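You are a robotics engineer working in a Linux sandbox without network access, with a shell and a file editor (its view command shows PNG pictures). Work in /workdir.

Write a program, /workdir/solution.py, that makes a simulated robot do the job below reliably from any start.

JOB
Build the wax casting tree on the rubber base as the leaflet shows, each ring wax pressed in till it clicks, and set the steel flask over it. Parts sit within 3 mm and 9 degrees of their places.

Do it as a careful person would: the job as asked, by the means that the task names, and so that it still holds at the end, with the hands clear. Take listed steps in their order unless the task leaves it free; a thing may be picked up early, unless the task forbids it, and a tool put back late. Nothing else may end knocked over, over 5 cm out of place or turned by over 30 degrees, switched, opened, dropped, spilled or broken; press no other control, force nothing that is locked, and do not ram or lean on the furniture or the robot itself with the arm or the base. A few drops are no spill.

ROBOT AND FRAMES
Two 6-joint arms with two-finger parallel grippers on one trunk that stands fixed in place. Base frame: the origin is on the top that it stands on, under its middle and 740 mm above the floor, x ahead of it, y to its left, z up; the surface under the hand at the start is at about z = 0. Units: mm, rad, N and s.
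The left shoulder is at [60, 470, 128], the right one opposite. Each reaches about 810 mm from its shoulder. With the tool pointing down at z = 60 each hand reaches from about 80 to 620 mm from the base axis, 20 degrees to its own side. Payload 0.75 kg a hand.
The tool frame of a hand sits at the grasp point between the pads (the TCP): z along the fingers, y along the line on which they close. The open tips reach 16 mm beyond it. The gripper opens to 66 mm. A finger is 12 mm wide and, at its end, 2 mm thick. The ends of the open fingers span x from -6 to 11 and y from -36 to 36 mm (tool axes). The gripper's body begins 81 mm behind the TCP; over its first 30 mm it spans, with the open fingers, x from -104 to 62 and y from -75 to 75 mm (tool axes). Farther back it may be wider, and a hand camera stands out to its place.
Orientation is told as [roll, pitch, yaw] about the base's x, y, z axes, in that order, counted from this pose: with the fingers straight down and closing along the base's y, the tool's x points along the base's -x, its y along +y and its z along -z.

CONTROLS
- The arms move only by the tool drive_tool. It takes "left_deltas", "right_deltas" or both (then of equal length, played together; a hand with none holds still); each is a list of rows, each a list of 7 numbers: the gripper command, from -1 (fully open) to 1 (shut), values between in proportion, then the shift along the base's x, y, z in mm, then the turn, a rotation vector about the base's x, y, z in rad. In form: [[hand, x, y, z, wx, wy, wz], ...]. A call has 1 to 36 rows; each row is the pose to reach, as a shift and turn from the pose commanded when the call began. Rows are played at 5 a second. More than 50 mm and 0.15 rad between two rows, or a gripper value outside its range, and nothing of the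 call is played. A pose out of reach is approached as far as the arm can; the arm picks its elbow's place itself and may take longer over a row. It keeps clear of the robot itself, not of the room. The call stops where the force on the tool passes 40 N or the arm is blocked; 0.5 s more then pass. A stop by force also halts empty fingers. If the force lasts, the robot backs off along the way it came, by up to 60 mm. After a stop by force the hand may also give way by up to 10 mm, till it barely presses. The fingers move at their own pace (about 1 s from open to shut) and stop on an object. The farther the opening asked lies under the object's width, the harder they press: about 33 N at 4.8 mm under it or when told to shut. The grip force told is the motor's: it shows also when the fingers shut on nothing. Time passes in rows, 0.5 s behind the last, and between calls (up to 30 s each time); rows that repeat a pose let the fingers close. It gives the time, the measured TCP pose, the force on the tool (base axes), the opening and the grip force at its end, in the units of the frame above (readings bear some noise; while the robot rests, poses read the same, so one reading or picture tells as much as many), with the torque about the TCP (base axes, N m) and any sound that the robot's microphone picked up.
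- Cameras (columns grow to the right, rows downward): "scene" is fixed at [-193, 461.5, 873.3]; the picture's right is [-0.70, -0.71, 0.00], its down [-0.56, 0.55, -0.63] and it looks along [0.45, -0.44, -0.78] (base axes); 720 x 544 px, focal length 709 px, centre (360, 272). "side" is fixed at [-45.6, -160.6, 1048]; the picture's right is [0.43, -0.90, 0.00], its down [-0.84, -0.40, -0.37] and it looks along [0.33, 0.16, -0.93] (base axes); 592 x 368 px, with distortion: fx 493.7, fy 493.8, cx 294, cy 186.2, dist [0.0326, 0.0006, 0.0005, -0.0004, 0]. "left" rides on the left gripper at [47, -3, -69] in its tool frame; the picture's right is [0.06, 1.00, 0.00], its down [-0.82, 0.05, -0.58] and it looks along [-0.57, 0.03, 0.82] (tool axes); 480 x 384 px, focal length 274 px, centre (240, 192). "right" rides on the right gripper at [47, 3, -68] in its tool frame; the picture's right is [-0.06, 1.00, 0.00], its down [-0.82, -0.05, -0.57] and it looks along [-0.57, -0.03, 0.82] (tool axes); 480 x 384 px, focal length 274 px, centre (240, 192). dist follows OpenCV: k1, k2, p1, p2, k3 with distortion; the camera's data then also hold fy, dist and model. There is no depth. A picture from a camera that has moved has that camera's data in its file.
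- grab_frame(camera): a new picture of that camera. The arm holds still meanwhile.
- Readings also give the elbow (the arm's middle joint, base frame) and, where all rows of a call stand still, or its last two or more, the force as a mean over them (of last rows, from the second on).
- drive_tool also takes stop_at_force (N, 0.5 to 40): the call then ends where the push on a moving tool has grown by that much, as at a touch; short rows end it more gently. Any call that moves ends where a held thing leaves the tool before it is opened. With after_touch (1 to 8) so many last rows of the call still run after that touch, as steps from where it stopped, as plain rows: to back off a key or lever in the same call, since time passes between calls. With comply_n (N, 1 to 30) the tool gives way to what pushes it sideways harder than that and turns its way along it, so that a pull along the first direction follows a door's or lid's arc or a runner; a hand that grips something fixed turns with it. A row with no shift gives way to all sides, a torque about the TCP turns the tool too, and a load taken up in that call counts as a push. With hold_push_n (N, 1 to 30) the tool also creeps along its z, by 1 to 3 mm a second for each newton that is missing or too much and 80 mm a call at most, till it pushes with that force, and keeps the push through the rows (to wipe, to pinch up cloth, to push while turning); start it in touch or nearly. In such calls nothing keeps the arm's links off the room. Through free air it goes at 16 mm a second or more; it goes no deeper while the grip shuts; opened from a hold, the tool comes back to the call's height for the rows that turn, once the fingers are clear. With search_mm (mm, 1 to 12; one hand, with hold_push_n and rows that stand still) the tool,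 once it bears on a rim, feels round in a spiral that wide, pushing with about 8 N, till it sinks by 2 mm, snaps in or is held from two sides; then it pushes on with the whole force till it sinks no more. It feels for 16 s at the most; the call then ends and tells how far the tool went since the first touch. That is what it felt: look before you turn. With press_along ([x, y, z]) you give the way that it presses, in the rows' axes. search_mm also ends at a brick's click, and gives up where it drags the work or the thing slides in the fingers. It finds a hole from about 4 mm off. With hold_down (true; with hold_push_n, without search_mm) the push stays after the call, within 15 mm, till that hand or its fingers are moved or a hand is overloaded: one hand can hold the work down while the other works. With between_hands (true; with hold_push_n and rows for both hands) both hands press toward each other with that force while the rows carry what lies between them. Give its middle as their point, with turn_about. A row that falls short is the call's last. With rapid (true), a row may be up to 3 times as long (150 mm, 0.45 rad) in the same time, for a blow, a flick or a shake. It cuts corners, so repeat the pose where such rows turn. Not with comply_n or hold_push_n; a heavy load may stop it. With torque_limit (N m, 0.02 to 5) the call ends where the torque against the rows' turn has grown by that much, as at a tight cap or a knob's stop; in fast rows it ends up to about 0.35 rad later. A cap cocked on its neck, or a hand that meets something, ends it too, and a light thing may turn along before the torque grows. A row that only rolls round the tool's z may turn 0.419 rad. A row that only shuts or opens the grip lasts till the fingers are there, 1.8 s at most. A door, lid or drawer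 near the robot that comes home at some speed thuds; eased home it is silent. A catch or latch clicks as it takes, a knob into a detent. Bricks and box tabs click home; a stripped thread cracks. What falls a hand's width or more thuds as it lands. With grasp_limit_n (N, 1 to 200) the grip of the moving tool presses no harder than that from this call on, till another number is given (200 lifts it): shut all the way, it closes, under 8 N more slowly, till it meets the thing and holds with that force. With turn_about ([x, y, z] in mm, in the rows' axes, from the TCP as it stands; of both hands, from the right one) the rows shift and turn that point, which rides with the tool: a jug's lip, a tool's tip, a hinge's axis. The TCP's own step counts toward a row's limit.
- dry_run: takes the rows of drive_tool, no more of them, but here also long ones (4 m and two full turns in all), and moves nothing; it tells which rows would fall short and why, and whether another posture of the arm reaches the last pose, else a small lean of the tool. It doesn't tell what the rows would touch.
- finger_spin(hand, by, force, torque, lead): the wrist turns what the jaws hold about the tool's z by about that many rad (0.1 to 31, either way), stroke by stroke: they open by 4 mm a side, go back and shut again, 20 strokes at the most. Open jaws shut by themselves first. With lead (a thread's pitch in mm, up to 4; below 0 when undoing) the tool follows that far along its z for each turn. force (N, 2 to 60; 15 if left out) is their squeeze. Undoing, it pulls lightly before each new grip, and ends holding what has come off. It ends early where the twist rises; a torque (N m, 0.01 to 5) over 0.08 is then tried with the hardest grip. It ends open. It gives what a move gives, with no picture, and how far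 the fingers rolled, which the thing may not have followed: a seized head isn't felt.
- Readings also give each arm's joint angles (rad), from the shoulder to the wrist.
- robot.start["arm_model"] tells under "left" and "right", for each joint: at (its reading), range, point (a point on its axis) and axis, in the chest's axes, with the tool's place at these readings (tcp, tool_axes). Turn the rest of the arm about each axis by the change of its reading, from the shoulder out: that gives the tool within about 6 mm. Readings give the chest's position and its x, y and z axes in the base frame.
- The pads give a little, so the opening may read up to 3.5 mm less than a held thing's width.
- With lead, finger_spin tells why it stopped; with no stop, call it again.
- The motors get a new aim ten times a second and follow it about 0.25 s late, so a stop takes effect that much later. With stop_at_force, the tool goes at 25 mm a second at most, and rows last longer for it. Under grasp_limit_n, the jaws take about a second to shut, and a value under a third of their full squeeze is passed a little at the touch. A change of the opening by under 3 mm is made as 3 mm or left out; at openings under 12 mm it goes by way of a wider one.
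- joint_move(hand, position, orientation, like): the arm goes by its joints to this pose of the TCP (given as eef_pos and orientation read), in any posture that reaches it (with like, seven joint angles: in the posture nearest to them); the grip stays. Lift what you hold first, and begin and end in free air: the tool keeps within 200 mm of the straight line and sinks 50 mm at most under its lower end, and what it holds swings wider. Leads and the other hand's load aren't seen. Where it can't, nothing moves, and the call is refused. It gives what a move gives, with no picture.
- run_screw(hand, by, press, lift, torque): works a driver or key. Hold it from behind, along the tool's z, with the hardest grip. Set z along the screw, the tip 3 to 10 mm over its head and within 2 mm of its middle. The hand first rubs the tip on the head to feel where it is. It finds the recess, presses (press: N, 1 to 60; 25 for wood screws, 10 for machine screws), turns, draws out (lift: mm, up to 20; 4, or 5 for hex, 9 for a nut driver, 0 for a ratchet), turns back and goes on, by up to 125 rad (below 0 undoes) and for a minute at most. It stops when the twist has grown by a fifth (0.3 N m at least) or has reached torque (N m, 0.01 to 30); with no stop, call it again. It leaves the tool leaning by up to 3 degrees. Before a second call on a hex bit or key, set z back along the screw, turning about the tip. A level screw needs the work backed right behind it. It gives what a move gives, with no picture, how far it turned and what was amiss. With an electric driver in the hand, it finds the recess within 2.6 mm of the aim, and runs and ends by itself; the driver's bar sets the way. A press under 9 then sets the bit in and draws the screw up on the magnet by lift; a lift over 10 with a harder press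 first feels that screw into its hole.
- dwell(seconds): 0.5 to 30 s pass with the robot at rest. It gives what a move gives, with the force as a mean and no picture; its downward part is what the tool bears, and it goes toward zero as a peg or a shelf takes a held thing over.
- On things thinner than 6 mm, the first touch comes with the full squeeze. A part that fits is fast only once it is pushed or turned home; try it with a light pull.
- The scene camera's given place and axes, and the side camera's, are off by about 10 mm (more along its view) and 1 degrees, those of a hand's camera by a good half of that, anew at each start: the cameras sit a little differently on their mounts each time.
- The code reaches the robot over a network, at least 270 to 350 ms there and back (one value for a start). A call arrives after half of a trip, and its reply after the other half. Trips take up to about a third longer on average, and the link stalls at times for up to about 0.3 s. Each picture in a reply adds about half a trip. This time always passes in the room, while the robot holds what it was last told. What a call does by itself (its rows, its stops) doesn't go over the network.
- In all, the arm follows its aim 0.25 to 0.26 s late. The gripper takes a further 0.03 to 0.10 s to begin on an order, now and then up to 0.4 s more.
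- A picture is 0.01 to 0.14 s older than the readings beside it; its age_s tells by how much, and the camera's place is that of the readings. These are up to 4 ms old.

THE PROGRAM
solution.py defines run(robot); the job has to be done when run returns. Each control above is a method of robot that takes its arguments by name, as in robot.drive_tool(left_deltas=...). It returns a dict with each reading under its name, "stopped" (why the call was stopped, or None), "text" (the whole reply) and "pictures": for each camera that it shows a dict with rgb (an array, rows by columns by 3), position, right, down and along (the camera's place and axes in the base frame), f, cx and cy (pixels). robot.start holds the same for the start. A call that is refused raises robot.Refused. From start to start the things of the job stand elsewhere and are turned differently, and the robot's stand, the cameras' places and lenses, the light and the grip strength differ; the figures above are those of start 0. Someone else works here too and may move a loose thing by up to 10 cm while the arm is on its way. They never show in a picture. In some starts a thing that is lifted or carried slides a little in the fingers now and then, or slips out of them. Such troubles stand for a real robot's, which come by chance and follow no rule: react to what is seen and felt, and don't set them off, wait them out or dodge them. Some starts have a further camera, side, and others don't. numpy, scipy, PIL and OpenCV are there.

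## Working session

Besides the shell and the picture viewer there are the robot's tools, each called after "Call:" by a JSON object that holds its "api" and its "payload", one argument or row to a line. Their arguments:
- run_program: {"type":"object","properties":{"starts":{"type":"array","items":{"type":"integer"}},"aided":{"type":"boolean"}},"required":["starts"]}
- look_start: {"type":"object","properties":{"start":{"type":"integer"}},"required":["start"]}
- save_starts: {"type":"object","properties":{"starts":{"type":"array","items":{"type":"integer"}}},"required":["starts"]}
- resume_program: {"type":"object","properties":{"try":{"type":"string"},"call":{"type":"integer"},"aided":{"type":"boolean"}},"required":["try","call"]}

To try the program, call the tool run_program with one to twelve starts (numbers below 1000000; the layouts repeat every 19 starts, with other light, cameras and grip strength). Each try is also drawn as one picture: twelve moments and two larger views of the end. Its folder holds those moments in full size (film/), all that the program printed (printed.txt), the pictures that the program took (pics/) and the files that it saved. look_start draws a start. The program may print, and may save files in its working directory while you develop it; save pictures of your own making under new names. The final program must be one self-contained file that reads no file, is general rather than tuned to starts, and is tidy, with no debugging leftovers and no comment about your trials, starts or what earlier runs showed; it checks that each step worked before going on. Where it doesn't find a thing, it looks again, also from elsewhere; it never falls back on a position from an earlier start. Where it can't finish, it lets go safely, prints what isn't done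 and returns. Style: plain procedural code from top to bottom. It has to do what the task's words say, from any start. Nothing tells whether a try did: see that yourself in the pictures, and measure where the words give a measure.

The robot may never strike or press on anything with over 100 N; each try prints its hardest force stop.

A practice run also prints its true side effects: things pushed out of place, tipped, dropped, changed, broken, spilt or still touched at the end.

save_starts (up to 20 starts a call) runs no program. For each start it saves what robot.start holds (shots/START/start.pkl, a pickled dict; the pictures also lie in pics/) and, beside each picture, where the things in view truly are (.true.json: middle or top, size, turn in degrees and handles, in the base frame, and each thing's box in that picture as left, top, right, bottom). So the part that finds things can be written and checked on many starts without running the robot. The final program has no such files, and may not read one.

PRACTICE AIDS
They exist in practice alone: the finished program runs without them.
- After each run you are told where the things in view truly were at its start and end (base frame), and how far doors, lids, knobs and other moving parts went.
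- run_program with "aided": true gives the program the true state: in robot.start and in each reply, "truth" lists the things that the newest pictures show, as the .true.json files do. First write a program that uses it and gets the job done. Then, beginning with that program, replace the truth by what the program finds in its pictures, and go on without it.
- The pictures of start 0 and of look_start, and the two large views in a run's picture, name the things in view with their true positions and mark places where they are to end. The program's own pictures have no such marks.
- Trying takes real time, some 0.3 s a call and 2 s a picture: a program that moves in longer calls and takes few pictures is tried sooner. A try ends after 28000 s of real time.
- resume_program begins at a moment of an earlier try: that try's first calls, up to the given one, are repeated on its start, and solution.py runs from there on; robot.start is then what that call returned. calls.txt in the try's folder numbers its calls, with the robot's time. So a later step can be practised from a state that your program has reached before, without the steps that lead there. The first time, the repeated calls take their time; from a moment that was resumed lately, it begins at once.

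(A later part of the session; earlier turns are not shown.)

View /workdir/pics/m.png

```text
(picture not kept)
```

```bash
cd /workdir && cat src/p1.py src/p2.py
```

```text
"""Builds the wax casting tree on the rubber base and sets the flask over it.

Each part has a 3D model whose outline is fitted to the hand cameras' pictures.
A survey of the table finds the parts and calibrates both arms. Then the parts
are fetched in the leaflet's order, lined up by sight, seated and checked.
Units are mm, rad and N. Poses are 4 x 4 matrices in the base frame. A hand's
frame has the tool's axes and its origin midway between the fingertips.
"""
from types import SimpleNamespace as Record

import cv2
import numpy as np
from scipy.spatial import cKDTree
from scipy.spatial.transform import Rotation

PI = np.pi
UP = np.array([0., 0., 1.])
world = Record(robot=None, arms=[], things=[], base=None, astray=[], touched=[])


class Trouble(Exception):
    """A step did not work as planned."""


class NoWay(Trouble):
    """No clear way leads to a pose."""


# ---------------------------------------------------------------- poses

def pose(R=np.eye(3), p=(0, 0, 0)):
    T = np.eye(4)
    T[:3, :3], T[:3, 3] = R, p
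    return T


def turn(x=0., y=0., z=0.):
    return pose(cv2.Rodrigues(np.array([x, y, z], float))[0])


def shift(x=0., y=0., z=0.):
    return pose(p=(x, y, z))


def inv(T):
    return pose(T[:3, :3].T, -T[:3, 3] @ T[:3, :3])


def apply(T, points):
    return np.asarray(points) @ T[:3, :3].T + T[:3, 3]


def nudge(T, d):
    """T shifted by d[:3] and turned about its own origin by d[3:6]."""
    return pose(turn(*d[3:6])[:3, :3] @ T[:3, :3], T[:3, 3] + d[:3])


def diff(A, B):
    """The nudge that takes B to A."""
    return np.r_[A[:3, 3] - B[:3, 3], Rotation.from_matrix(A[:3, :3] @ B[:3, :3].T).as_rotvec()]


def norm(v):
    return np.linalg.norm(v, axis=-1)


def amended(record, **changes):
    return Record(**{**vars(record), **changes})


def first(row):
    return row[0]


def apart(A, B):
    return norm(A[:2, 3] - B[:2, 3])


def yaw_of(T):
    return np.arctan2(T[1, 0], T[0, 0])


def on_table(x, y, yaw=0.):
    return shift(x, y) @ turn(z=yaw)


def upright(T):
    return shift(*T[:3, 3]) @ turn(z=yaw_of(T))


def trust(sigmas, frame=np.eye(4), T=None):
    """Information matrix of a pose T that may shift along and turn about the frame's axes by so much."""
    A = np.kron(np.eye(2), frame[:3, :3].T)
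    if T is not None:
        A[:3, 3:] = np.cross(frame[:3, 3] - T[:3, 3], frame[:3, :3].T)
    return A.T @ np.diag(np.asarray(sigmas, float) ** -2) @ A


# ---------------------------------------------------------------- shapes

def circle(count):
    a = np.arange(count) * 2 * PI / count
    return np.c_[np.cos(a), np.sin(a), 0 * a]


def grid(x0, x1, y0, y1, step):
    return np.mgrid[x0:x1 + 1e-6:step, y0:y1 + 1e-6:step].reshape(2, -1).T


def subdivide(rows, step):
    out = []
    for a, b in zip(rows, rows[1:]):
        n = max(1, int(np.ceil(norm(b - a).max() / step)))
        out += [a + (b - a) * k / n for k in range(n)]
    return np.array(out + [rows[-1]])


def loft(loops, step=7):
    """Outward-facing quads that join a series of closed loops."""
    G = np.asarray(loops, float)
    G = subdivide(subdivide(np.concatenate([G, G[:, :1]], 1), step).swapaxes(0, 1), step)
    Q = np.stack([G[:-1, :-1], G[1:, :-1], G[1:, 1:], G[:-1, 1:]], 2).reshape(-1, 4, 3)
    volume = (np.cross(Q[:, 2] - Q[:, 0], Q[:, 3] - Q[:, 1]) * Q.mean(1)).sum()
    return Q if volume > 0 else Q[:, ::-1]


def lathe(profile, sides=24):
    """A profile of (radius, z) spun about z; four sides give a square bar."""
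    a = (np.arange(sides) + .5) * 2 * PI / sides
    k = 2 ** .5 if sides == 4 else 1 + (PI / sides) ** 2 / 5
    return loft([np.c_[r * k * np.cos(a), r * k * np.sin(a), np.full(sides, z)] for r, z in profile])


def stack(sections, step=7):
    """A solid through rectangles given as (x0, x1, y0, y1, z)."""
    L = [np.array([[a, c, z], [b, c, z], [b, d, z], [a, d, z]], float) for a, b, c, d, z in sections]
    return loft([L[0] * 0 + L[0].mean(0)] + L + [L[-1] * 0 + L[-1].mean(0)], step)


def box(x0, x1, y0, y1, z0, z1):
    return stack([(x0, x1, y0, y1, z0), (x0, x1, y0, y1, z1)])


def tube(r0, r1, z0, z1, bevel=0.):
    b = max(bevel, .01)
    return [(r0, z0), (r1 - b, z0), (r1, z0 + b), (r1, z1 - b), (r1 - b, z1), (r0, z1), (r0, z0)]


def mesh(*solids, dots=2):
    """Faces of the solids, a cloud of points on them, and points along their convex edges with both faces' normals."""
    normals, edges = [], []
    for Q in solids:
        N = np.cross(Q[:, 2] - Q[:, 0], Q[:, 3] - Q[:, 1])
        N /= norm(N)[:, None]
        normals.append(N)
        A, B = Q.reshape(-1, 3), np.roll(Q, -1, 1).reshape(-1, 3)
        real = norm(B - A) > 1e-6
        A, B, N = A[real], B[real], np.repeat(N, 4, 0)[real]
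        i, j = cKDTree(A + B).query_pairs(1e-5, output_type='ndarray').T
        convex = (np.cross(N[i], N[j]) * (B - A)[i]).sum(1) > .01 * norm(B - A)[i]
        for a, b, n1, n2 in zip(A[i[convex]], B[i[convex]], N[i[convex]], N[j[convex]]):
            n = int(np.ceil(norm(b - a) / 1.5))
            edges += [(a + (b - a) * (k + .5) / n, (b - a) / n, n1, n2) for k in range(n)]
    quads = np.concatenate(solids)
    corners = np.linspace(*np.linspace(quads[:, :2], quads[:, :1:-1], dots).transpose(2, 0, 1, 3), dots).reshape(-1, 3)
    cloud = corners[np.unique((corners / 2.5).round(), axis=0, return_index=True)[1]]
    low, high = corners.min(0), corners.max(0)
    return Record(quads=quads, normals=np.concatenate(normals), centres=quads.mean(1), edges=np.array(edges),
                  cloud=cloud, middle=(low + high) / 2, radius=norm(corners - (low + high) / 2).max())


def ring_mesh(*head):
    """A ring in the xz plane about its origin, with its stem along -z."""
    band = apply(turn(x=PI / 2), lathe(tube(8.5, 10.52, -3.55, 3.55, .5), 40))
    stem = lathe([(0, -STEM_TIP), (1.5, -STEM_TIP), (2, 2.5 - STEM_TIP), (2, -COLLAR), (3.6, -COLLAR),
                  (3.6, -11.7), (2.6, -11.7), (2.6, -10.2), (0, -10.2)], 16)
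    return mesh(band, stem, *head)


def runner_mesh():
    branch = [box(7.5, 23.3, -2.9, 2.9, .8, 5.95),
              lathe([(0, 0), (5.12, 0), (5.12, 11.95), (0, 11.95)]) + [BRANCH, 0, 0]]
    return mesh(lathe(tube(4.3, 8.27, 0, 11.95, .55), 4),
                *[apply(quarter, solid) for solid in branch for quarter in QUARTERS])


QUARTERS = [turn(z=k * PI / 2) for k in range(4)]
BRANCH = 27.5      # from a runner's middle to its sockets
COLLAR = 13.7      # from a ring's middle to the collar that seats on a socket
STEM_TIP = 20.7    # from a ring's middle to the end of its stem
FINGER = [(-4.9, 4.9, 0, 1.9, 0), (-28.6, 17.8, 6.6, 30.6, -65), (-32, 25, 7.8, 31, -77), (-32, 25, 9, 31, -96)]
SHAPES = dict(
    base=mesh(lathe([(0, 0), (52.4, 0), (52.4, 15.8), (51.7, 16.5), (48, 16.5), (47, 5), (14, 5), (10, 22),
                     (0, 22)], 64)),
    rod=mesh(box(-4, 4, -4, 4, 0, 76)),
    runner=runner_mesh(),
    spacer=mesh(lathe(tube(6, 8.9, 0, 34, .2), 32)),
    blue=ring_mesh(),
    green=ring_mesh(box(-6.5, 6.5, -4.9, 4.9, 8.7, 12)),
    purple=ring_mesh(lathe([(0, 8.3), (5.3, 8.3), (7.25, 10.55), (6, 13.95), (0, 13.95)])),
    flask=mesh(lathe(tube(42.8, 44.9, 0, 120), 64)),
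    rack=mesh(box(-15.7, 15.7, -110, 110, 0, 16.3), dots=4),
    block=mesh(box(-19.7, 19.7, -24.7, 24.7, 0, 23.7), dots=4),
    leaflet=mesh(stack([(0, 193, -210, 210, 0), (134, 136, -210, 210, 265)], 14)),
    post=mesh(lathe([(0, 0), (52, 0), (52, 45), (40, 75), (28, 110), (0, 110)]),
              apply(shift(z=40) @ turn(y=-.3), lathe([(0, 60), (30, 60), (45, 200), (45, 450), (0, 450)]))),
    pedestal=mesh(lathe([(0, 0), (124, 0), (124, 26), (112, 98), (65, 100), (65, 150), (0, 150)])),
    finger=mesh(stack(FINGER)),
    thumb=mesh(stack([(a, b, -d, -c, z) for a, b, c, d, z in FINGER])))

# The ways that each kind of thing rests: its pose over a spot of the table,
# and the turn about the vertical after which it looks the same (0: any turn).
RESTS = dict(
    base=dict(upright=(shift(), 0)),
    flask=dict(upright=(shift(), 0)),
    rod=dict(racked=(shift(z=4), PI / 2), upright=(shift(), PI / 2), lying=(shift(0, 38, 4) @ turn(x=PI / 2), PI)),
    runner=dict(upright=(shift(), PI / 2), inverted=(shift(z=12) @ turn(x=PI), PI / 2)),
    spacer=dict(upright=(shift(), 0), lying=(shift(0, 17, 9) @ turn(x=PI / 2), PI)),
    blue=dict(racked=(shift(z=16 + COLLAR), PI), lying=(shift(z=4) @ turn(x=PI / 2), 2 * PI)),
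    green=dict(lying=(shift(z=4.5) @ turn(x=1.52), 2 * PI)),
    purple=dict(lying=(shift(z=5.4) @ turn(x=1.43), 2 * PI)))
KINDS = dict(black=['base'], red=['rod', 'spacer'], orange=['runner'], yellow=['runner'],
             blue=['blue'], green=['green'], purple=['purple'])


def new_thing(kind, colour, T, rest=None):
    """A thing's pose T counts from its owner: the table (None), another thing or an arm."""
    return Record(kind=kind, colour=colour, shape=SHAPES[kind], T=T, rest=rest, owner=None, seat=None,
                  host=None, clicks=0, presses=0, tried=[])


def title(thing):
    return f'{thing.colour} {"ring" if thing.kind == thing.colour else thing.kind}'


def place(thing):
    return thing.T if thing.owner is None else place(thing.owner) @ thing.T


def put(thing, T, owner):
    thing.T, thing.owner = (T if owner is None else inv(place(owner)) @ T), owner


def all_but(*things):
    return [t for t in world.things if not any(t is u for u in things)]


def part(kind, colour):
    return next(t for t in world.things if (t.kind, t.colour) == (kind, colour))


def loose(kind, colour):
    return [t for t in world.things if (t.kind, t.colour) == (kind, colour) and t.owner is None]


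def load(owner):
    """All that an arm holds, or that is mounted on a thing."""
    return [u for t in world.things if t.owner is owner for u in [t] + load(t)]


def tree():
    return [world.base] + load(world.base)


# ---------------------------------------------------------------- pictures

HUES = dict(red=(-20, 10), orange=(10, 24), wood=(24, 39), yellow=(39, 60), green=(110, 165),
            blue=(205, 245), purple=(255, 305))


def colour_cast(rgb):
    pixels = rgb[::4, ::4].reshape(-1, 3).astype(float)
    grey = pixels[(pixels.min(1) > 60) & (np.ptp(pixels, axis=1) < .3 * pixels.max(1))]
    return np.median(grey / grey.mean(1, keepdims=True), 0) if len(grey) else np.ones(3)


def develop(pic):
    """Adds brightness, colour and a soft mask for each colour of thing to a picture."""
    image = (pic.rgb / pic.arm.cast).astype(np.float32)
    ycc = cv2.cvtColor(image, cv2.COLOR_RGB2YCrCb)
    pic.luma, pic.chroma = ycc[..., 0].copy(), ycc[..., 1:].copy()
    hue, sat, value = cv2.split(cv2.cvtColor(cv2.GaussianBlur(image, (0, 0), .7), cv2.COLOR_RGB2HSV))
    hue = (hue + 30) % 360 - 30
    vivid = np.clip((sat * value - 4) / (value * .11 + 4) - .5, 0, 1)
    pic.masks = {name: vivid * ((hue > a) & (hue <= b)) for name, (a, b) in HUES.items()}
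    pic.masks['black'] = (1 - vivid) * np.clip((88 - pic.luma) / 16, 0, 1)
    return pic


def project(pic, points):
    P = (points - pic.T[:3, 3]) @ pic.T[:3, :3]
    return P[..., :2] / np.maximum(P[..., 2:], 1) * pic.f + pic.centre


def ray(pic, pixel):
    return pic.T[:3, :3] @ np.r_[(pixel - pic.centre) / pic.f, 1]


def ground(pic, pixel, z):
    """The point at height z that a pixel shows."""
    way = ray(pic, pixel)
    return pic.T[:3, 3] + way * (z - pic.T[2, 3]) / min(way[2], -.05)


def in_view(pic, pixels, border=4):
    return ((pixels > border) & (pixels < np.array(pic.rgb.shape[1::-1]) - 1 - border)).all(-1)


def sample(image, pixels, mode=cv2.INTER_LINEAR):
    return cv2.remap(image, pixels.astype(np.float32), None, mode, borderMode=cv2.BORDER_REPLICATE)


def grow(mask, size):
    return cv2.dilate(mask.astype(np.uint8), np.ones((size, size)))


def fingers(pic):
    return [(SHAPES['finger'], pic.hand @ shift(y=pic.opening / 2), 'black'),
            (SHAPES['thumb'], pic.hand @ shift(y=-pic.opening / 2), 'black')]


def render(pic, items):
    """A picture of the (shape, pose, colour) items in which a pixel holds its item's number."""
    labels = np.zeros(pic.rgb.shape[:2], np.uint8)
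    faces, numbers = [], []
    for k, (shape, T, _) in enumerate(items):
        eye = apply(inv(T), pic.T[:3, 3])
        quads = apply(T, shape.quads[(shape.normals * (shape.centres - eye)).sum(1) < 0])
        faces.append(quads[((quads - pic.T[:3, 3]) @ pic.T[:3, 2]).min(1) > 4])
        numbers += [k + 1] * len(faces[-1])
    faces = np.concatenate(faces)
    corners = (project(pic, faces) * 16).round().astype(np.int32)
    for k in np.argsort(-norm(faces.mean(1) - pic.T[:3, 3])):
        cv2.fillConvexPoly(labels, corners[k], numbers[k], 8, 4)
    return labels


def neighbours(pic, group):
    """The fingers, and the other things that may overlap the group in the picture."""
    def cone(thing):
        way = apply(place(thing), thing.shape.middle) - pic.T[:3, 3]
        return way / norm(way), np.arcsin(min(1, thing.shape.radius / norm(way)))
    cones = [cone(t) for t in group]
    items = fingers(pic)
    for thing in all_but(*group):
        way, width = cone(thing)
        if thing.colour and any(way @ w > np.cos(width + a) for w, a in cones):
            items.append((thing.shape, place(thing), thing.colour))
    return items


def outline(pic, items, k, labels):
    """Points of item k's visible outline, with outward normals and lengths in the picture."""
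    shape, T, colour = items[k]
    point, along, n1, n2 = shape.edges.swapaxes(0, 1)
    view = point - apply(inv(T), pic.T[:3, 3])
    side = (n1 * view).sum(1)
    top = (point[:, 2] > 119.9) & (colour == 'steel')
    rim = top & (norm(point[:, :2]) < 44)  # of the flask's rim, the inner edge shows best
    keep = (side * (n2 * view).sum(1) < 0) & ~top | rim
    keep[keep] = in_view(pic, project(pic, apply(T, point[keep])))
    points = apply(T, point[keep])
    if not keep.any():
        return points, np.zeros((0, 2)), np.zeros(0)
    pixels = project(pic, points)
    step = project(pic, apply(T, (point + along)[keep])) - pixels
    length = norm(step) + 1e-9
    normal = step[:, ::-1] * [1, -1] * (np.sign(side[keep]) / length)[:, None]
    seen = sample(labels, pixels[:, None] + normal[:, None] * np.array([[-.7], [2], [3.5]]), cv2.INTER_NEAREST)
    alike = np.array([False] + [c == colour for _, _, c in items])
    good = (seen[:, 0] == k + 1) & (rim[keep] | ~alike[seen[:, 1:]].any(1))
    return points[good], normal[good], np.minimum(length[good], 6)


def find_edges(pic, colour, pixels, normal, reach):
    """Where along each normal this colour ends, and whether such an edge shows."""
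    s = np.arange(-reach - 3, reach + 3.1, .5)
    lines = pixels[:, None] + normal[:, None] * s[:, None]
    luma = sample(pic.luma, lines)
    slope = luma[:, 8:-4] - luma[:, 4:-8]
    if colour == 'steel':
        slope, weight = abs(slope), .5
    elif colour == 'black':
        weight = .3 * np.clip((145 - luma[:, 2:-10]) / 45, 0, 1)
    else:
        mask = sample(pic.masks[colour], lines)
        chroma = sample(pic.chroma, lines) * (100 / (cv2.GaussianBlur(luma, (0, 1), 2.2) + 15))[..., None] ** .3
        slope = np.hypot(norm(chroma[:, 8:-4] - chroma[:, 4:-8]), .55 * slope)
        shaded = .15 * (luma[:, 2:-10] < 35) * (reach < 4)  # in deep shade, a face shows no colour
        weight = np.maximum.reduce([mask[:, :-12], mask[:, 4:-8], shaded]) * (1 - .9 * mask[:, 11:-1])
    s = s[7:-7]
    a, b, c = slope[:, :-2], slope[:, 1:-1], slope[:, 2:]
    merit = (slope * weight)[:, 1:-1] * np.exp(-.5 * (s / reach) ** 2) * ((b >= a) & (b > c))
    best = np.arange(len(pixels)), merit.argmax(1)
    offset = s[best[1]] + np.clip(.25 * (a - c)[best] / np.minimum((a - 2 * b + c)[best], -1e-6), -.5, .5)
    return pixels + normal * offset[:, None], merit[best] > 1.5


def slide_onto(pic, items, count, reach):
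    """The picture shift that lays the first items best on their colours."""
    labels = render(pic, items)
    x, y, w, h = cv2.boundingRect(((labels > 0) & (labels <= count)).astype(np.uint8))
    if w == 0:
        return np.zeros(2)
    clear = render(pic, fingers(pic)) == 0
    grid = np.arange(-reach, reach + 1)
    merit = -.02 * (grid[:, None] ** 2 + grid ** 2)
    for colour in {c for _, _, c in items[:count]} - {'steel'}:
        own = np.isin(labels[y:y + h, x:x + w], [k + 1 for k in range(count) if items[k][2] == colour])
        mask = np.pad((pic.masks[colour] - .4) * clear, reach)[y:y + h + 2 * reach, x:x + w + 2 * reach]
        merit = merit + cv2.matchTemplate(mask, own.astype(np.float32), cv2.TM_CCORR)
    return np.array(cv2.minMaxLoc(merit)[3], float) - reach


def fit(pic, group, prior, slide=0, reaches=(6, 4, 2), anchor=None, start=None):
    """Fits things that move as one to a picture, giving a new pose of the first of them.

    prior tells how well the anchor (by default the present pose) is known.
    The score is the share of the visible outline that lies on edges.
    """
    T = place(group[0])
    anchor = T if anchor is None else anchor
    members = [(t.shape, inv(T) @ place(t), t.colour) for t in group]
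    others, T = neighbours(pic, group), T if start is None else start
    result, blur = Record(T=T, score=0., length=0., info=np.zeros((6, 6))), 0.
    if slide:
        middle = apply(T, group[0].shape.middle)
        pixel = project(pic, middle)
        moved = slide_onto(pic, [(s, T @ G, c) for s, G, c in members] + others, len(group), slide)
        J = (project(pic, middle + np.eye(3)) - pixel).T
        T = shift(*np.linalg.solve(J.T @ J + prior[:3, :3] * .01, J.T @ moved)) @ T
    for reach in reaches:
        items = [(s, T @ G, c) for s, G, c in members] + others
        labels = render(pic, items)
        rows = []
        for k, thing in enumerate(group):
            points, normal, length = outline(pic, items, k, labels)
            if len(points):
                rows.append((apply(inv(T), points), normal, length,
                             *find_edges(pic, thing.colour, project(pic, points), normal, reach)))
        if not rows:
            return result
        local, normal, length, edge, found = (np.concatenate(column) for column in zip(*rows))
        for _ in range(4):
            points = apply(T, local)
            P = apply(inv(pic.T), points)
            miss = ((edge - project(pic, points)) * normal).sum(1)
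            slope = (np.c_[normal, -(normal * P[:, :2]).sum(1) / P[:, 2]] * pic.f / P[:, 2:]) @ pic.T[:3, :3].T
            J = np.c_[slope, np.cross(points - T[:3, 3], slope)]
            weight = found * length / 8 / (1 + ((miss - blur) / (.3 + reach / 3)) ** 2) ** 2
            share = weight / (weight.sum() + 16)  # blur moves all edges in or out alike
            blur, gain = share @ miss, (J - share @ J).T * weight
            info = gain @ J
            T = nudge(T, np.linalg.solve(info + prior, gain @ miss - prior @ diff(T, anchor)))
        result = Record(T=T, score=length @ (found & (abs(miss) < 1.2)) / length.sum(), length=length.sum(), info=info)
    return result


def recognise(pic, colour, blob, slack):
    """The resting thing that best explains a blob of colour, or None."""
    pixel = np.argwhere(blob).mean(0)[::-1]
    guesses = []
    for kind in KINDS[colour]:
        for rest, (lie, period) in RESTS[kind].items():
            shape, tried = SHAPES[kind], []
            for yaw in np.arange(0, period, PI / 10) if period else [0]:
                T = turn(z=yaw) @ lie
                middle = apply(T, shape.middle)
                T = shift(*(ground(pic, pixel, middle[2]) - middle)) @ T
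                holders = [(t.shape, t.T, t.colour) for t in world.things
                           if rest == 'racked' and t.colour == 'wood' and apart(t.T, T) < t.shape.radius]
                drawn = cv2.findNonZero((render(pic, [(shape, T, colour)] + holders) == 1).astype(np.uint8))
                if drawn is None or not .3 < blob.sum() / len(drawn) < 2.5:
                    continue
                centre = drawn[:, 0].mean(0)
                moved = np.clip((drawn[:, 0] + pixel - centre).round().astype(int), 0, np.array(blob.shape[::-1]) - 1)
                common = blob[moved[:, 1], moved[:, 0]].sum()
                T = shift(*(ground(pic, pixel, middle[2]) - ground(pic, centre, middle[2]))) @ T
                tried.append((common / (len(drawn) + blob.sum() - common), new_thing(kind, colour, T, rest)))
            guesses += sorted(tried, key=lambda g: -g[0])[:3 if period > PI else 1]
    best = None
    for overlap, thing in guesses:
        if overlap > max(.4, max(g[0] for g in guesses) - .2):
            thing.fit = fit(pic, [thing], trust([10, 10, slack, slack / 250, slack / 250, .3]), reaches=(6, 4, 3, 2))
            thing.T = thing.fit.T
            drawn = render(pic, [(thing.shape, thing.T, colour)] + neighbours(pic, [thing])) == 1
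            thing.merit = (thing.fit.score + (drawn & blob).sum() / (drawn | blob).sum()) / 2
            if thing.merit > (best.merit if best else .62):
                best = thing
    return best


def detect(pic, colour, slack=2.):
    """The things of a colour that rest in full view, apart from the known ones."""
    known = [(t.shape, place(t), t.colour) for t in world.things if t.colour == colour or t.kind == 'leaflet']
    labels = render(pic, fingers(pic) + known)
    hidden = grow(np.isin(labels, (1, 2)), 5) > 0
    hidden[[0, -1]] = hidden[:, [0, -1]] = True
    taken = grow(labels > 2, 7) > 0
    mask = (pic.masks[colour] > .5).astype(np.uint8)
    mask = cv2.morphologyEx(mask, cv2.MORPH_OPEN if colour == 'black' else cv2.MORPH_CLOSE, np.ones((3, 3)))
    count, blobs, stats, centres = cv2.connectedComponentsWithStats(mask)
    found = []
    for k in range(1, count):
        x, y, _ = ground(pic, centres[k], 5)
        if stats[k, 4] > 40 and -120 < x < 680 and abs(y) < 600 and norm([x, y, 0] - pic.T[:3, 3]) < 560:
            blob = blobs == k
            if hidden[blob].sum() < .3 * stats[k, 4] ** .5 and taken[blob].mean() < .5:
                found.append(recognise(pic, colour, blob, slack))
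    return [thing for thing in found if thing]
```

```bash
cd /workdir && cat src/p3.py src/p4.py
```

```text
# ---------------------------------------------------------------- arms

UPPER_ARM, FOREARM, TOOL_LENGTH = np.array([59.5, 0, 300]), 300., 199.75
JOINT_LOW = np.array([-3., -1.7, .42, -2.9, .25, -2.95])
JOINT_HIGH = np.array([3., 1.19, 3., 2.9, 2.15, 2.95])
# How far the joints end beyond their aim after a falling and after a rising move: unloaded, and more per N m.
USUAL_LAG = np.array([[2, 5, 0, 2, 4, 2], [-2, -2, -3, -2, -2, -2]]) / 1e3
LOAD_LAG = np.array([[0, 3.6, 4, 12, 9, 0], [0, 1.1, 1, 12, 9, 0]]) / 1e3
STIFFNESS = np.array([43, 265, 227, 10, 37, 10]) * 1e3
PRESSING = 15  # an upward force beyond what the joints' friction alone shows
TIPS = shift(4, 0, 15)
DOWN = turn(y=PI)


def camera_pose(shot):
    u, _, v = np.linalg.svd(np.c_[shot['right'], shot['down'], shot['along']])
    return pose(u @ v, shot['position'])


def tool_reading(name, reply):
    return pose(Rotation.from_euler('xyz', reply[name + '_orientation']).as_matrix(), reply[name + '_eef_pos']) @ DOWN


def new_arm(name, start):
    """errors holds 6 joint offsets, 4 joint sags per N m, and a nudge of the hand on the wrist."""
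    read = tool_reading(name, start)
    shot = start['pictures'].get(name) or world.robot.grab_frame(camera=name)['pictures'][name]
    camera = inv(read) @ camera_pose(shot)
    shoulder = np.add(start['arm_model'][name]['point'][1], start['chest position'])
    arm = Record(name=name, shoulder=shoulder, side=np.sign(shoulder[1]), errors=np.zeros(16), cast=np.ones(3),
                 camera=inv(TIPS) @ camera, aim=read, aim_known=False, grip=-1., lag=USUAL_LAG.copy(), owner=None)
    take_readings(arm, start)
    return arm


def joints(arm, tool):
    """Joint angles for a tool pose, with the elbow up; a pose out of reach gives a straight arm."""
    wrist = apply(tool, [0, 0, -TOOL_LENGTH]) - arm.shoulder
    upper, crook = norm(UPPER_ARM), np.arctan2(UPPER_ARM[0], UPPER_ARM[2])
    bend = np.arccos(np.clip((wrist @ wrist - upper ** 2 - FOREARM ** 2) / (2 * upper * FOREARM), -1, 1))
    lean = np.arctan2(norm(wrist[:2]), wrist[2]) - np.arctan2(FOREARM * np.sin(bend), upper + FOREARM * np.cos(bend))
    waist = np.arctan2(wrist[1], wrist[0])
    M = turn(y=-lean - bend) @ turn(z=-waist) @ tool
    return np.array([waist, lean - crook, bend + crook, np.arctan2(M[1, 2], M[0, 2]),
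                     np.arccos(np.clip(M[2, 2], -1, 1)), np.arctan2(M[2, 1], -M[2, 0])])


def chain(arm, q):
    """A point on each joint's axis, the axes, and the tool's pose."""
    frames = [shift(*arm.shoulder) @ turn(z=q[0])]
    for link in (turn(y=q[1]), shift(*UPPER_ARM) @ turn(y=q[2]), shift(z=FOREARM) @ turn(z=q[3]),
                 turn(y=q[4]), turn(z=q[5])):
        frames.append(frames[-1] @ link)
    frames = np.array(frames)
    return frames[:, :3, 3], frames[range(6), :3, [2, 1, 1, 2, 1, 2]], frames[5] @ shift(z=TOOL_LENGTH)


def jacobian(arm, q, point):
    origins, axes, _ = chain(arm, q)
    return np.r_[np.cross(axes, point - origins).T, axes.T]


def weight_torques(arm, q):
    origins, axes, tool = chain(arm, q)
    torque = np.zeros(6)
    for n, mass, centre in ((2, .8, .3 * origins[1] + .7 * origins[2]), (3, .75, .4 * origins[2] + .6 * origins[3]),
                            (6, .85, apply(tool, [-12, 0, -115]))):
        torque[:n] += np.cross(axes[:n], centre - origins[:n])[:, 2] * -.00981 * mass
    return torque


def lags(arm, q):
    return arm.lag + LOAD_LAG * weight_torques(arm, q)


def error_terms(arm, q):
    """How the joint offsets and the sag under the arm's own weight add to the joint angles."""
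    return np.c_[np.eye(6), np.diag(weight_torques(arm, q))[:, 1:5]]


def true_hand(arm, read):
    q = joints(arm, read)
    return chain(arm, q + error_terms(arm, q) @ arm.errors[:10])[2] @ nudge(TIPS, arm.errors[10:])


def joints_for(arm, hand):
    """The joint readings at which the hand truly has this pose."""
    q = joints(arm, hand @ inv(nudge(TIPS, arm.errors[10:])))
    return q - error_terms(arm, q) @ arm.errors[:10]


def aim_for(arm, hand):
    """The joint angles to ask for, so that the hand comes near this pose from any side."""
    q = joints_for(arm, hand)
    return q - lags(arm, q).mean(0)


def joint_room(arm, hand):
    q = joints(arm, hand @ inv(TIPS)) - arm.errors[:6]
    return min((q - JOINT_LOW).min(), (JOINT_HIGH - q).min())


def take_readings(arm, reply):
    arm.reply, arm.read, arm.opening = reply, tool_reading(arm.name, reply), reply[arm.name + '_opening']
    arm.force = np.array(reply.get(arm.name + '_mean force', reply[arm.name + '_ft_force']))
    arm.T = true_hand(arm, arm.read)


def listen(heard):
    """Shares the clicks that were heard out among the things that the fingers work on."""
    clicks = heard.count('snap') + heard.count('click') - heard.count('pop')
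    for thing in world.touched:
        thing.clicks = np.clip(thing.clicks + clicks / len(world.touched), 0, 1)


def drive(arm, aims, **options):
    """Plays tool poses as rows."""
    for first in range(0, len(aims), 36):
        part = aims[first:first + 36]
        rows = [[arm.grip, *diff(aim, arm.aim).tolist()] for aim in part]
        try:
            take_readings(arm, world.robot.drive_tool(**{arm.name + '_deltas': rows}, **options))
        except world.robot.Refused as refusal:
            raise Trouble(f'a move was refused: {refusal}')
        arm.aim = part[-1]
        listen(str(arm.reply.get('heard')))
        if arm.reply['stopped'] or 'out of reach' in arm.reply['text']:
            arm.aim, arm.aim_known = arm.read, False
            raise Trouble(f'the {arm.name} arm did not get there: {arm.reply["stopped"] or "out of reach"}')


def pin_aim(arm):
    """Rows count from the commanded pose; an absolute move in free air makes that known again."""
    if not arm.aim_known:
        angles = Rotation.from_matrix((arm.aim @ DOWN)[:3, :3]).as_euler('xyz')
        try:
            take_readings(arm, world.robot.joint_move(hand=arm.name, position=arm.aim[:3, 3].tolist(),
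                                                      orientation=angles.tolist(),
                                                      like=arm.reply[arm.name + '_joint angles']))
            arm.aim_known = True
        except world.robot.Refused:
            pass


def move(arm, stations, step=40.):
    """Drives from the present aim through these joint angles, by at most step mm a row."""
    aims, q = [], joints(arm, arm.aim)
    for goal in stations:
        goal = np.clip(goal, JOINT_LOW - .025, JOINT_HIGH + .025)
        for n in range(1, 200):
            way = [chain(arm, q + (goal - q) * k / n)[2] for k in range(n + 1)]
            if all(norm(d[:3]) < step and norm(d[3:]) < .145 for d in map(diff, way[1:], way)):
                break
        aims, q = aims + way[1:], goal
    drive(arm, aims)


def set_opening(arm, opening, **options):
    arm.grip = float(np.clip(1 - opening / 33, -1, 1))
    drive(arm, [arm.aim] * 2, **options)


def look(arm):
    shot = world.robot.grab_frame(camera=arm.name)['pictures'][arm.name]
    pic = Record(arm=arm, rgb=shot['rgb'], f=shot['f'], centre=np.array([shot['cx'], shot['cy']]) - .5,
                 read=arm.read, opening=arm.opening)
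    locate_camera(pic)
    return develop(pic)


def locate_camera(pic):
    pic.hand = true_hand(pic.arm, pic.read)
    pic.T = pic.hand @ pic.arm.camera


# ---------------------------------------------------------------- survey

# Views of the table: bearing from the shoulder toward the table's middle, distance from
# the shoulder, height, and the hand's swivel, backward lean and sideways lean.
VIEWS = [(.2, 350, 250, 0, .15, 0), (.6, 400, 240, -.6, .3, -.15), (1., 430, 225, 0, .15, 0),
         (1.15, 440, 200, -1.2, .35, -.2), (1.3, 390, 230, .5, .3, .1), (1.75, 250, 240, 0, .45, 0),
         (1.2, 260, 240, -.5, .3, .25), (.8, 330, 200, 1., .4, .2), (.6, 230, 240, 0, .3, 0),
         (.1, 240, 240, .4, .5, -.2)]
PARKED = (.05, 280, 240, 0, 0, 0)
WANTED = {('base', 'black'): 1, ('flask', 'steel'): 1, ('rod', 'red'): 1, ('spacer', 'red'): 1,
          ('runner', 'orange'): 1, ('runner', 'yellow'): 1,
          ('blue', 'blue'): 4, ('green', 'green'): 4, ('purple', 'purple'): 1}


def view_pose(arm, bearing, distance, height, swivel, back, sideways):
    way = -arm.side
    return (on_table(*arm.shoulder[:2], way * bearing) @ shift(distance, 0, height) @ turn(z=way * swivel)
            @ turn(way * sideways, back) @ DOWN)


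def fit_fingers(pic, camera):
    """How well the fingers' outline fits, and the camera's pose on the hand that follows from it."""
    bare = amended(pic, opening=1e3, T=pic.hand @ camera)
    pair = [new_thing(kind, 'black', T) for kind, (_, T, _) in zip(('finger', 'thumb'), fingers(pic))]
    result = fit(bare, pair, trust([8, 8, 8, .01, .01, .01]), 50, (25, 18, 12, 8, 5, 3, 2))
    return result.score, inv(result.T @ shift(y=-pic.opening / 2)) @ bare.T


def calibrate_camera(arm, pics):
    """Finds the camera's colour cast and its true place on the hand."""
    arm.cast = np.median([colour_cast(pic.rgb[:len(pic.rgb) // 2]) for pic in pics], 0)
    rough = [fit_fingers(develop(pic), arm.camera @ shift(z=depth))
             for pic, depth in zip(pics, np.linspace(-22, 22, len(pics)))]
    start = pose(arm.camera[:3, :3], max(rough, key=lambda r: r[0])[1][:3, 3])
    fine = sorted((fit_fingers(pic, start) for pic in pics), key=lambda r: -r[0])
    arm.camera = nudge(start, np.median([diff(camera, start) for _, camera in fine[:7]], 0))
    for pic in pics:
        locate_camera(pic)


def sightings(pics, slack):
    seen = []
    for pic in pics:
        for colour in KINDS:
            for thing in detect(pic, colour, slack):
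                thing.pic, thing.in_camera = pic, inv(pic.T) @ thing.T
                seen.append(thing)
    return seen


def group_sightings(seen, gate):
    """Lists of the sightings that show one and the same thing, the clearest first."""
    groups = []
    for thing in sorted(seen, key=lambda t: -t.merit):
        near = [(apart(g[0].T, thing.T), k) for k, g in enumerate(groups)
                if (g[0].kind, g[0].colour, g[0].rest) == (thing.kind, thing.colour, thing.rest)
                and not any(t.pic is thing.pic for t in g)]
        if near and min(near)[0] < gate:
            groups[min(near)[1]].append(thing)
        else:
            groups.append([thing])
    return sorted(groups, key=lambda g: -sum(t.merit - .6 for t in g))


def calibrate_arms(pics, groups):
    """Adjusts both arms' errors till all views agree on where things rest on the table."""
    sigma = np.r_[np.tile([.03] * 6 + [.004] * 4 + [1.2] * 3 + [.005] * 3, 2), [.002] * 6 * len(pics),
                  [100.] * 2 * len(groups)]
    spots = [np.mean([t.T[:2, 3] for t in g], 0) for g in groups]
    x = np.r_[world.arms[0].errors, world.arms[1].errors, np.zeros(len(sigma) - 32)]
    for softness in (1e5, 1e4, 1e3, 100, 20, 10, 10):
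        A, b = np.diag(sigma ** -2), -x / sigma ** 2
        for g, group in enumerate(groups):
            for thing in group:
                arm, lie = thing.pic.arm, RESTS[thing.kind][thing.rest][0]
                own = 16 * (arm is world.arms[1]) + np.arange(16)
                play = 32 + 6 * [p is thing.pic for p in pics].index(True) + np.arange(6)
                spot = 32 + 6 * len(pics) + 2 * g + np.arange(2)
                q = joints(arm, thing.pic.read)
                terms = error_terms(arm, q)
                hand = chain(arm, q + terms @ x[own[:10]] + x[play])[2] @ nudge(TIPS, x[own[10:]])
                T, R = hand @ arm.camera @ thing.in_camera, hand[:3, :3]
                miss = np.r_[T[:2, 3] - spots[g] - x[spot], T[2, 3] - lie[2, 3],
                             np.cross(UP, T[:3, :3] @ lie[2, :3])[:2]]
                by_joints = jacobian(arm, q, T[:3, 3])
                by_hand = np.block([[R, np.cross(R.T, T[:3, 3] - hand[:3, 3]).T], [0 * R, R]])
                J = np.c_[by_joints @ terms, by_hand, by_joints, -np.eye(6, 2)][:5]
                sight = np.r_[T[:3, 3] - thing.pic.T[:3, 3], 0, 0] * .2 / thing.shape.radius
                spread = np.linalg.inv(thing.fit.info + trust([30, 30, 30, .3, .3, .3]))[:5, :5]
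                W = np.linalg.inv(4 * spread + np.outer(sight, sight) + np.diag([.05, .05, .05, 1e-5, 1e-5]))
                W /= 1 + miss @ W @ miss / softness
                index = np.r_[own, play, spot]
                A[np.ix_(index, index)] += J.T @ W @ J
                b[index] -= J.T @ W @ miss
        x += np.linalg.solve(A, b)
    world.arms[0].errors, world.arms[1].errors = x[:16], x[16:32]
    for pic in pics:
        locate_camera(pic)


def settled(thing):
    """A thing's pose set flat on the table, the way that it rests."""
    lie = RESTS[thing.kind][thing.rest][0] if thing.rest else shift()
    spot = thing.T @ inv(lie)
    return on_table(*spot[:2, 3], yaw_of(spot)) @ lie


def holder_of(thing):
    """The rack or block in which a thing stands, if any."""
    for t in world.things:
        if thing.rest == 'racked' and t.colour == 'wood':
            if (abs(apply(inv(t.T), thing.T[:3, 3])) < t.shape.cloud.max(0))[:2].all():
                return t


def sweep(pics, points, tangents, spots):
    """For each spot (x, y), how well an outline set down there lies on edges in all pictures."""
    total, count = np.zeros(len(spots)), np.zeros(len(spots))
    points = (points + np.c_[spots, np.zeros(len(spots))][:, None]).astype(np.float32)
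    for pic in pics:
        shade = np.log(cv2.GaussianBlur(pic.luma, (0, 0), 1.2) + 20)
        slope = np.dstack([cv2.Sobel(shade, cv2.CV_32F, 1, 0), cv2.Sobel(shade, cv2.CV_32F, 0, 1)])
        doubled = (slope[..., 0] + 1j * slope[..., 1]) ** 2
        doubled = cv2.GaussianBlur((doubled / (abs(doubled) + .02)).view(np.float32).reshape(slope.shape), (0, 0), 1.5)
        clear = cv2.erode((render(pic, fingers(pic)) == 0).astype(np.uint8), np.ones((13, 13)))
        pixels = project(pic, points)
        way = project(pic, points + tangents) - pixels
        angle = 2 * np.arctan2(way[..., 1], way[..., 0])
        edge = sample(doubled, pixels)
        shown = in_view(pic, pixels) & (sample(clear, pixels, cv2.INTER_NEAREST) > 0)
        total -= ((edge[..., 0] * np.cos(angle) + edge[..., 1] * np.sin(angle)) * shown).sum(1)
        count += shown.sum(1)
    return total / (count + points.shape[1])


def find_leaflet(pics):
    s = np.linspace(0, 1, 12)[:, None]
    lines = [([0, -210, 0], [0, 210, 0]), ([0, 0, 0], [0, 210, 0]),
             ([0, -210, 0], [100, 0, 198]), ([0, 210, 0], [100, 0, 198])]
    points = np.concatenate([a + s * np.array(d) for a, d in lines])
    tangents = np.concatenate([np.tile(d / norm(d), (len(s), 1)) for _, d in lines])
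    spots, found = grid(330, 600, -200, 200, 5), []
    for yaw in np.arange(-.2, .21, .02):
        merit = sweep(pics, apply(turn(z=yaw), points), apply(turn(z=yaw), tangents), spots)
        found.append((merit.max(), *spots[merit.argmax()], yaw))
    return new_thing('leaflet', None, on_table(*max(found)[1:]))


def find_flask(pics, spots):
    """The flask's rim and the near half of its foot stand out as edges, though its colour does not."""
    points = np.r_[43 * circle(32) + 120 * UP, 45 * circle(16)]
    solid = np.concatenate([apply(t.T, t.shape.cloud) for t in world.things if t.colour is None])
    spots = spots[cKDTree(solid[:, :2]).query(spots)[0] > 35]
    tangents = np.cross(UP, np.r_[circle(32), circle(16)])
    merit = np.concatenate([sweep(pics, points, tangents, some) for some in np.array_split(spots, 6)])
    return new_thing('flask', 'steel', on_table(*spots[merit.argmax()]), 'upright') if merit.max() > .2 else None


def find_holders(pics):
    """The wooden racks and the rod's block, from a map of where the pictures show wood."""
    cells = np.dstack([*np.mgrid[0:600:2., -500:500:2.], np.full((300, 500), 16.)])
    votes, views = np.zeros((2, 300, 500))
    for pic in pics:
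        pixels = project(pic, cells)
        shown = in_view(pic, pixels) & (sample(render(pic, fingers(pic)), pixels, cv2.INTER_NEAREST) == 0)
        shown = shown * (1 - sample(pic.masks['blue'] + pic.masks['red'], pixels))
        if any(t.kind == 'flask' for t in world.things):
            flask = [(t.shape, t.T, t.colour) for t in world.things if t.kind == 'flask']
            shown *= sample(render(pic, flask), pixels, cv2.INTER_NEAREST) == 0
        votes, views = votes + shown * sample(pic.masks['wood'], pixels), views + shown
    wood = cv2.morphologyEx((votes > .6 * views + .1).astype(np.uint8), cv2.MORPH_CLOSE, np.ones((15, 15)))
    wood = cv2.morphologyEx(wood, cv2.MORPH_OPEN, np.ones((7, 7)))
    found = []
    for contour in cv2.findContours(wood, cv2.RETR_EXTERNAL, cv2.CHAIN_APPROX_NONE)[0]:
        (x, y), (a, b), angle = cv2.minAreaRect(cells[contour[:, 0, 1], contour[:, 0, 0], :2].astype(np.float32))
        kind = 'rack' if 150 < max(a, b) < 245 else 'block' if 38 < max(a, b) < 70 else None
        if kind and 24 < min(a, b) < 55:
            found.append(new_thing(kind, 'wood', on_table(x, y, np.radians(angle) + (a > b) * PI / 2)))
    return found


def missing():
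    return {key: n - sum((t.kind, t.colour) == key for t in world.things) for key, n in WANTED.items()}


def adopt(groups):
    """Takes the best-seen things into the world, as far as such things are missing."""
    for group in groups:
        thing = group[0]
        if missing()[thing.kind, thing.colour] and not any(
                t.colour == thing.colour and apart(place(t), thing.T) < 14 for t in world.things):
            thing.T[:2, 3] = np.median([t.T[:2, 3] for t in group], 0)
            if holder_of(thing):
                thing.T[:3, :3] = holder_of(thing).T[:3, :3]
            world.things.append(new_thing(thing.kind, thing.colour, settled(thing), thing.rest))


def understand(pics):
    """Calibrates cameras and arms on the first pictures, and maps the table."""
    for arm in world.arms:
        calibrate_camera(arm, [pic for pic in pics if pic.arm is arm])
    seen = sightings(pics, 12)
    for gate, unsure in ((40, ('rod', 'blue')), (14, ('rod',))):
        groups = group_sightings([t for t in seen if t.kind not in unsure], gate)
        calibrate_arms(pics, [g for g in groups if len(g) > 1])
        for thing in seen:
            thing.T = thing.pic.T @ thing.in_camera
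    world.things = [find_leaflet(pics), new_thing('post', None, shift(x=-5))]
    world.things += [new_thing('pedestal', None, shift(*arm.shoulder[:2])) for arm in world.arms]
    world.things += filter(None, [find_flask(pics, grid(-40, 600, -520, 520, 5))])
    world.things += find_holders(pics)
    groups = group_sightings(sightings(pics, 2), 12)
    calibrate_arms(pics, [g for g in groups if len(g) > 1])
    adopt(groups)


def survey():
    """Both hands look the table over from above. What they miss is marked to be searched for."""
    for arm in world.arms:
        pin_aim(arm)
        move(arm, [joints_for(arm, view_pose(arm, *PARKED))])
    pics = []
    for arm in world.arms:
        for view in VIEWS:
            move(arm, [joints_for(arm, view_pose(arm, *view))] * 2)
            pics.append(look(arm))
        move(arm, [joints_for(arm, view_pose(arm, *PARKED))])
    understand(pics)
    middle = np.mean([t.T[:2, 3] for t in world.things], 0)
    world.astray = [new_thing(*key, on_table(*middle)) for key, count in missing().items() for _ in range(count)]
    world.things += world.astray
    world.base = part('base', 'black')
    checkpoint('survey')
```

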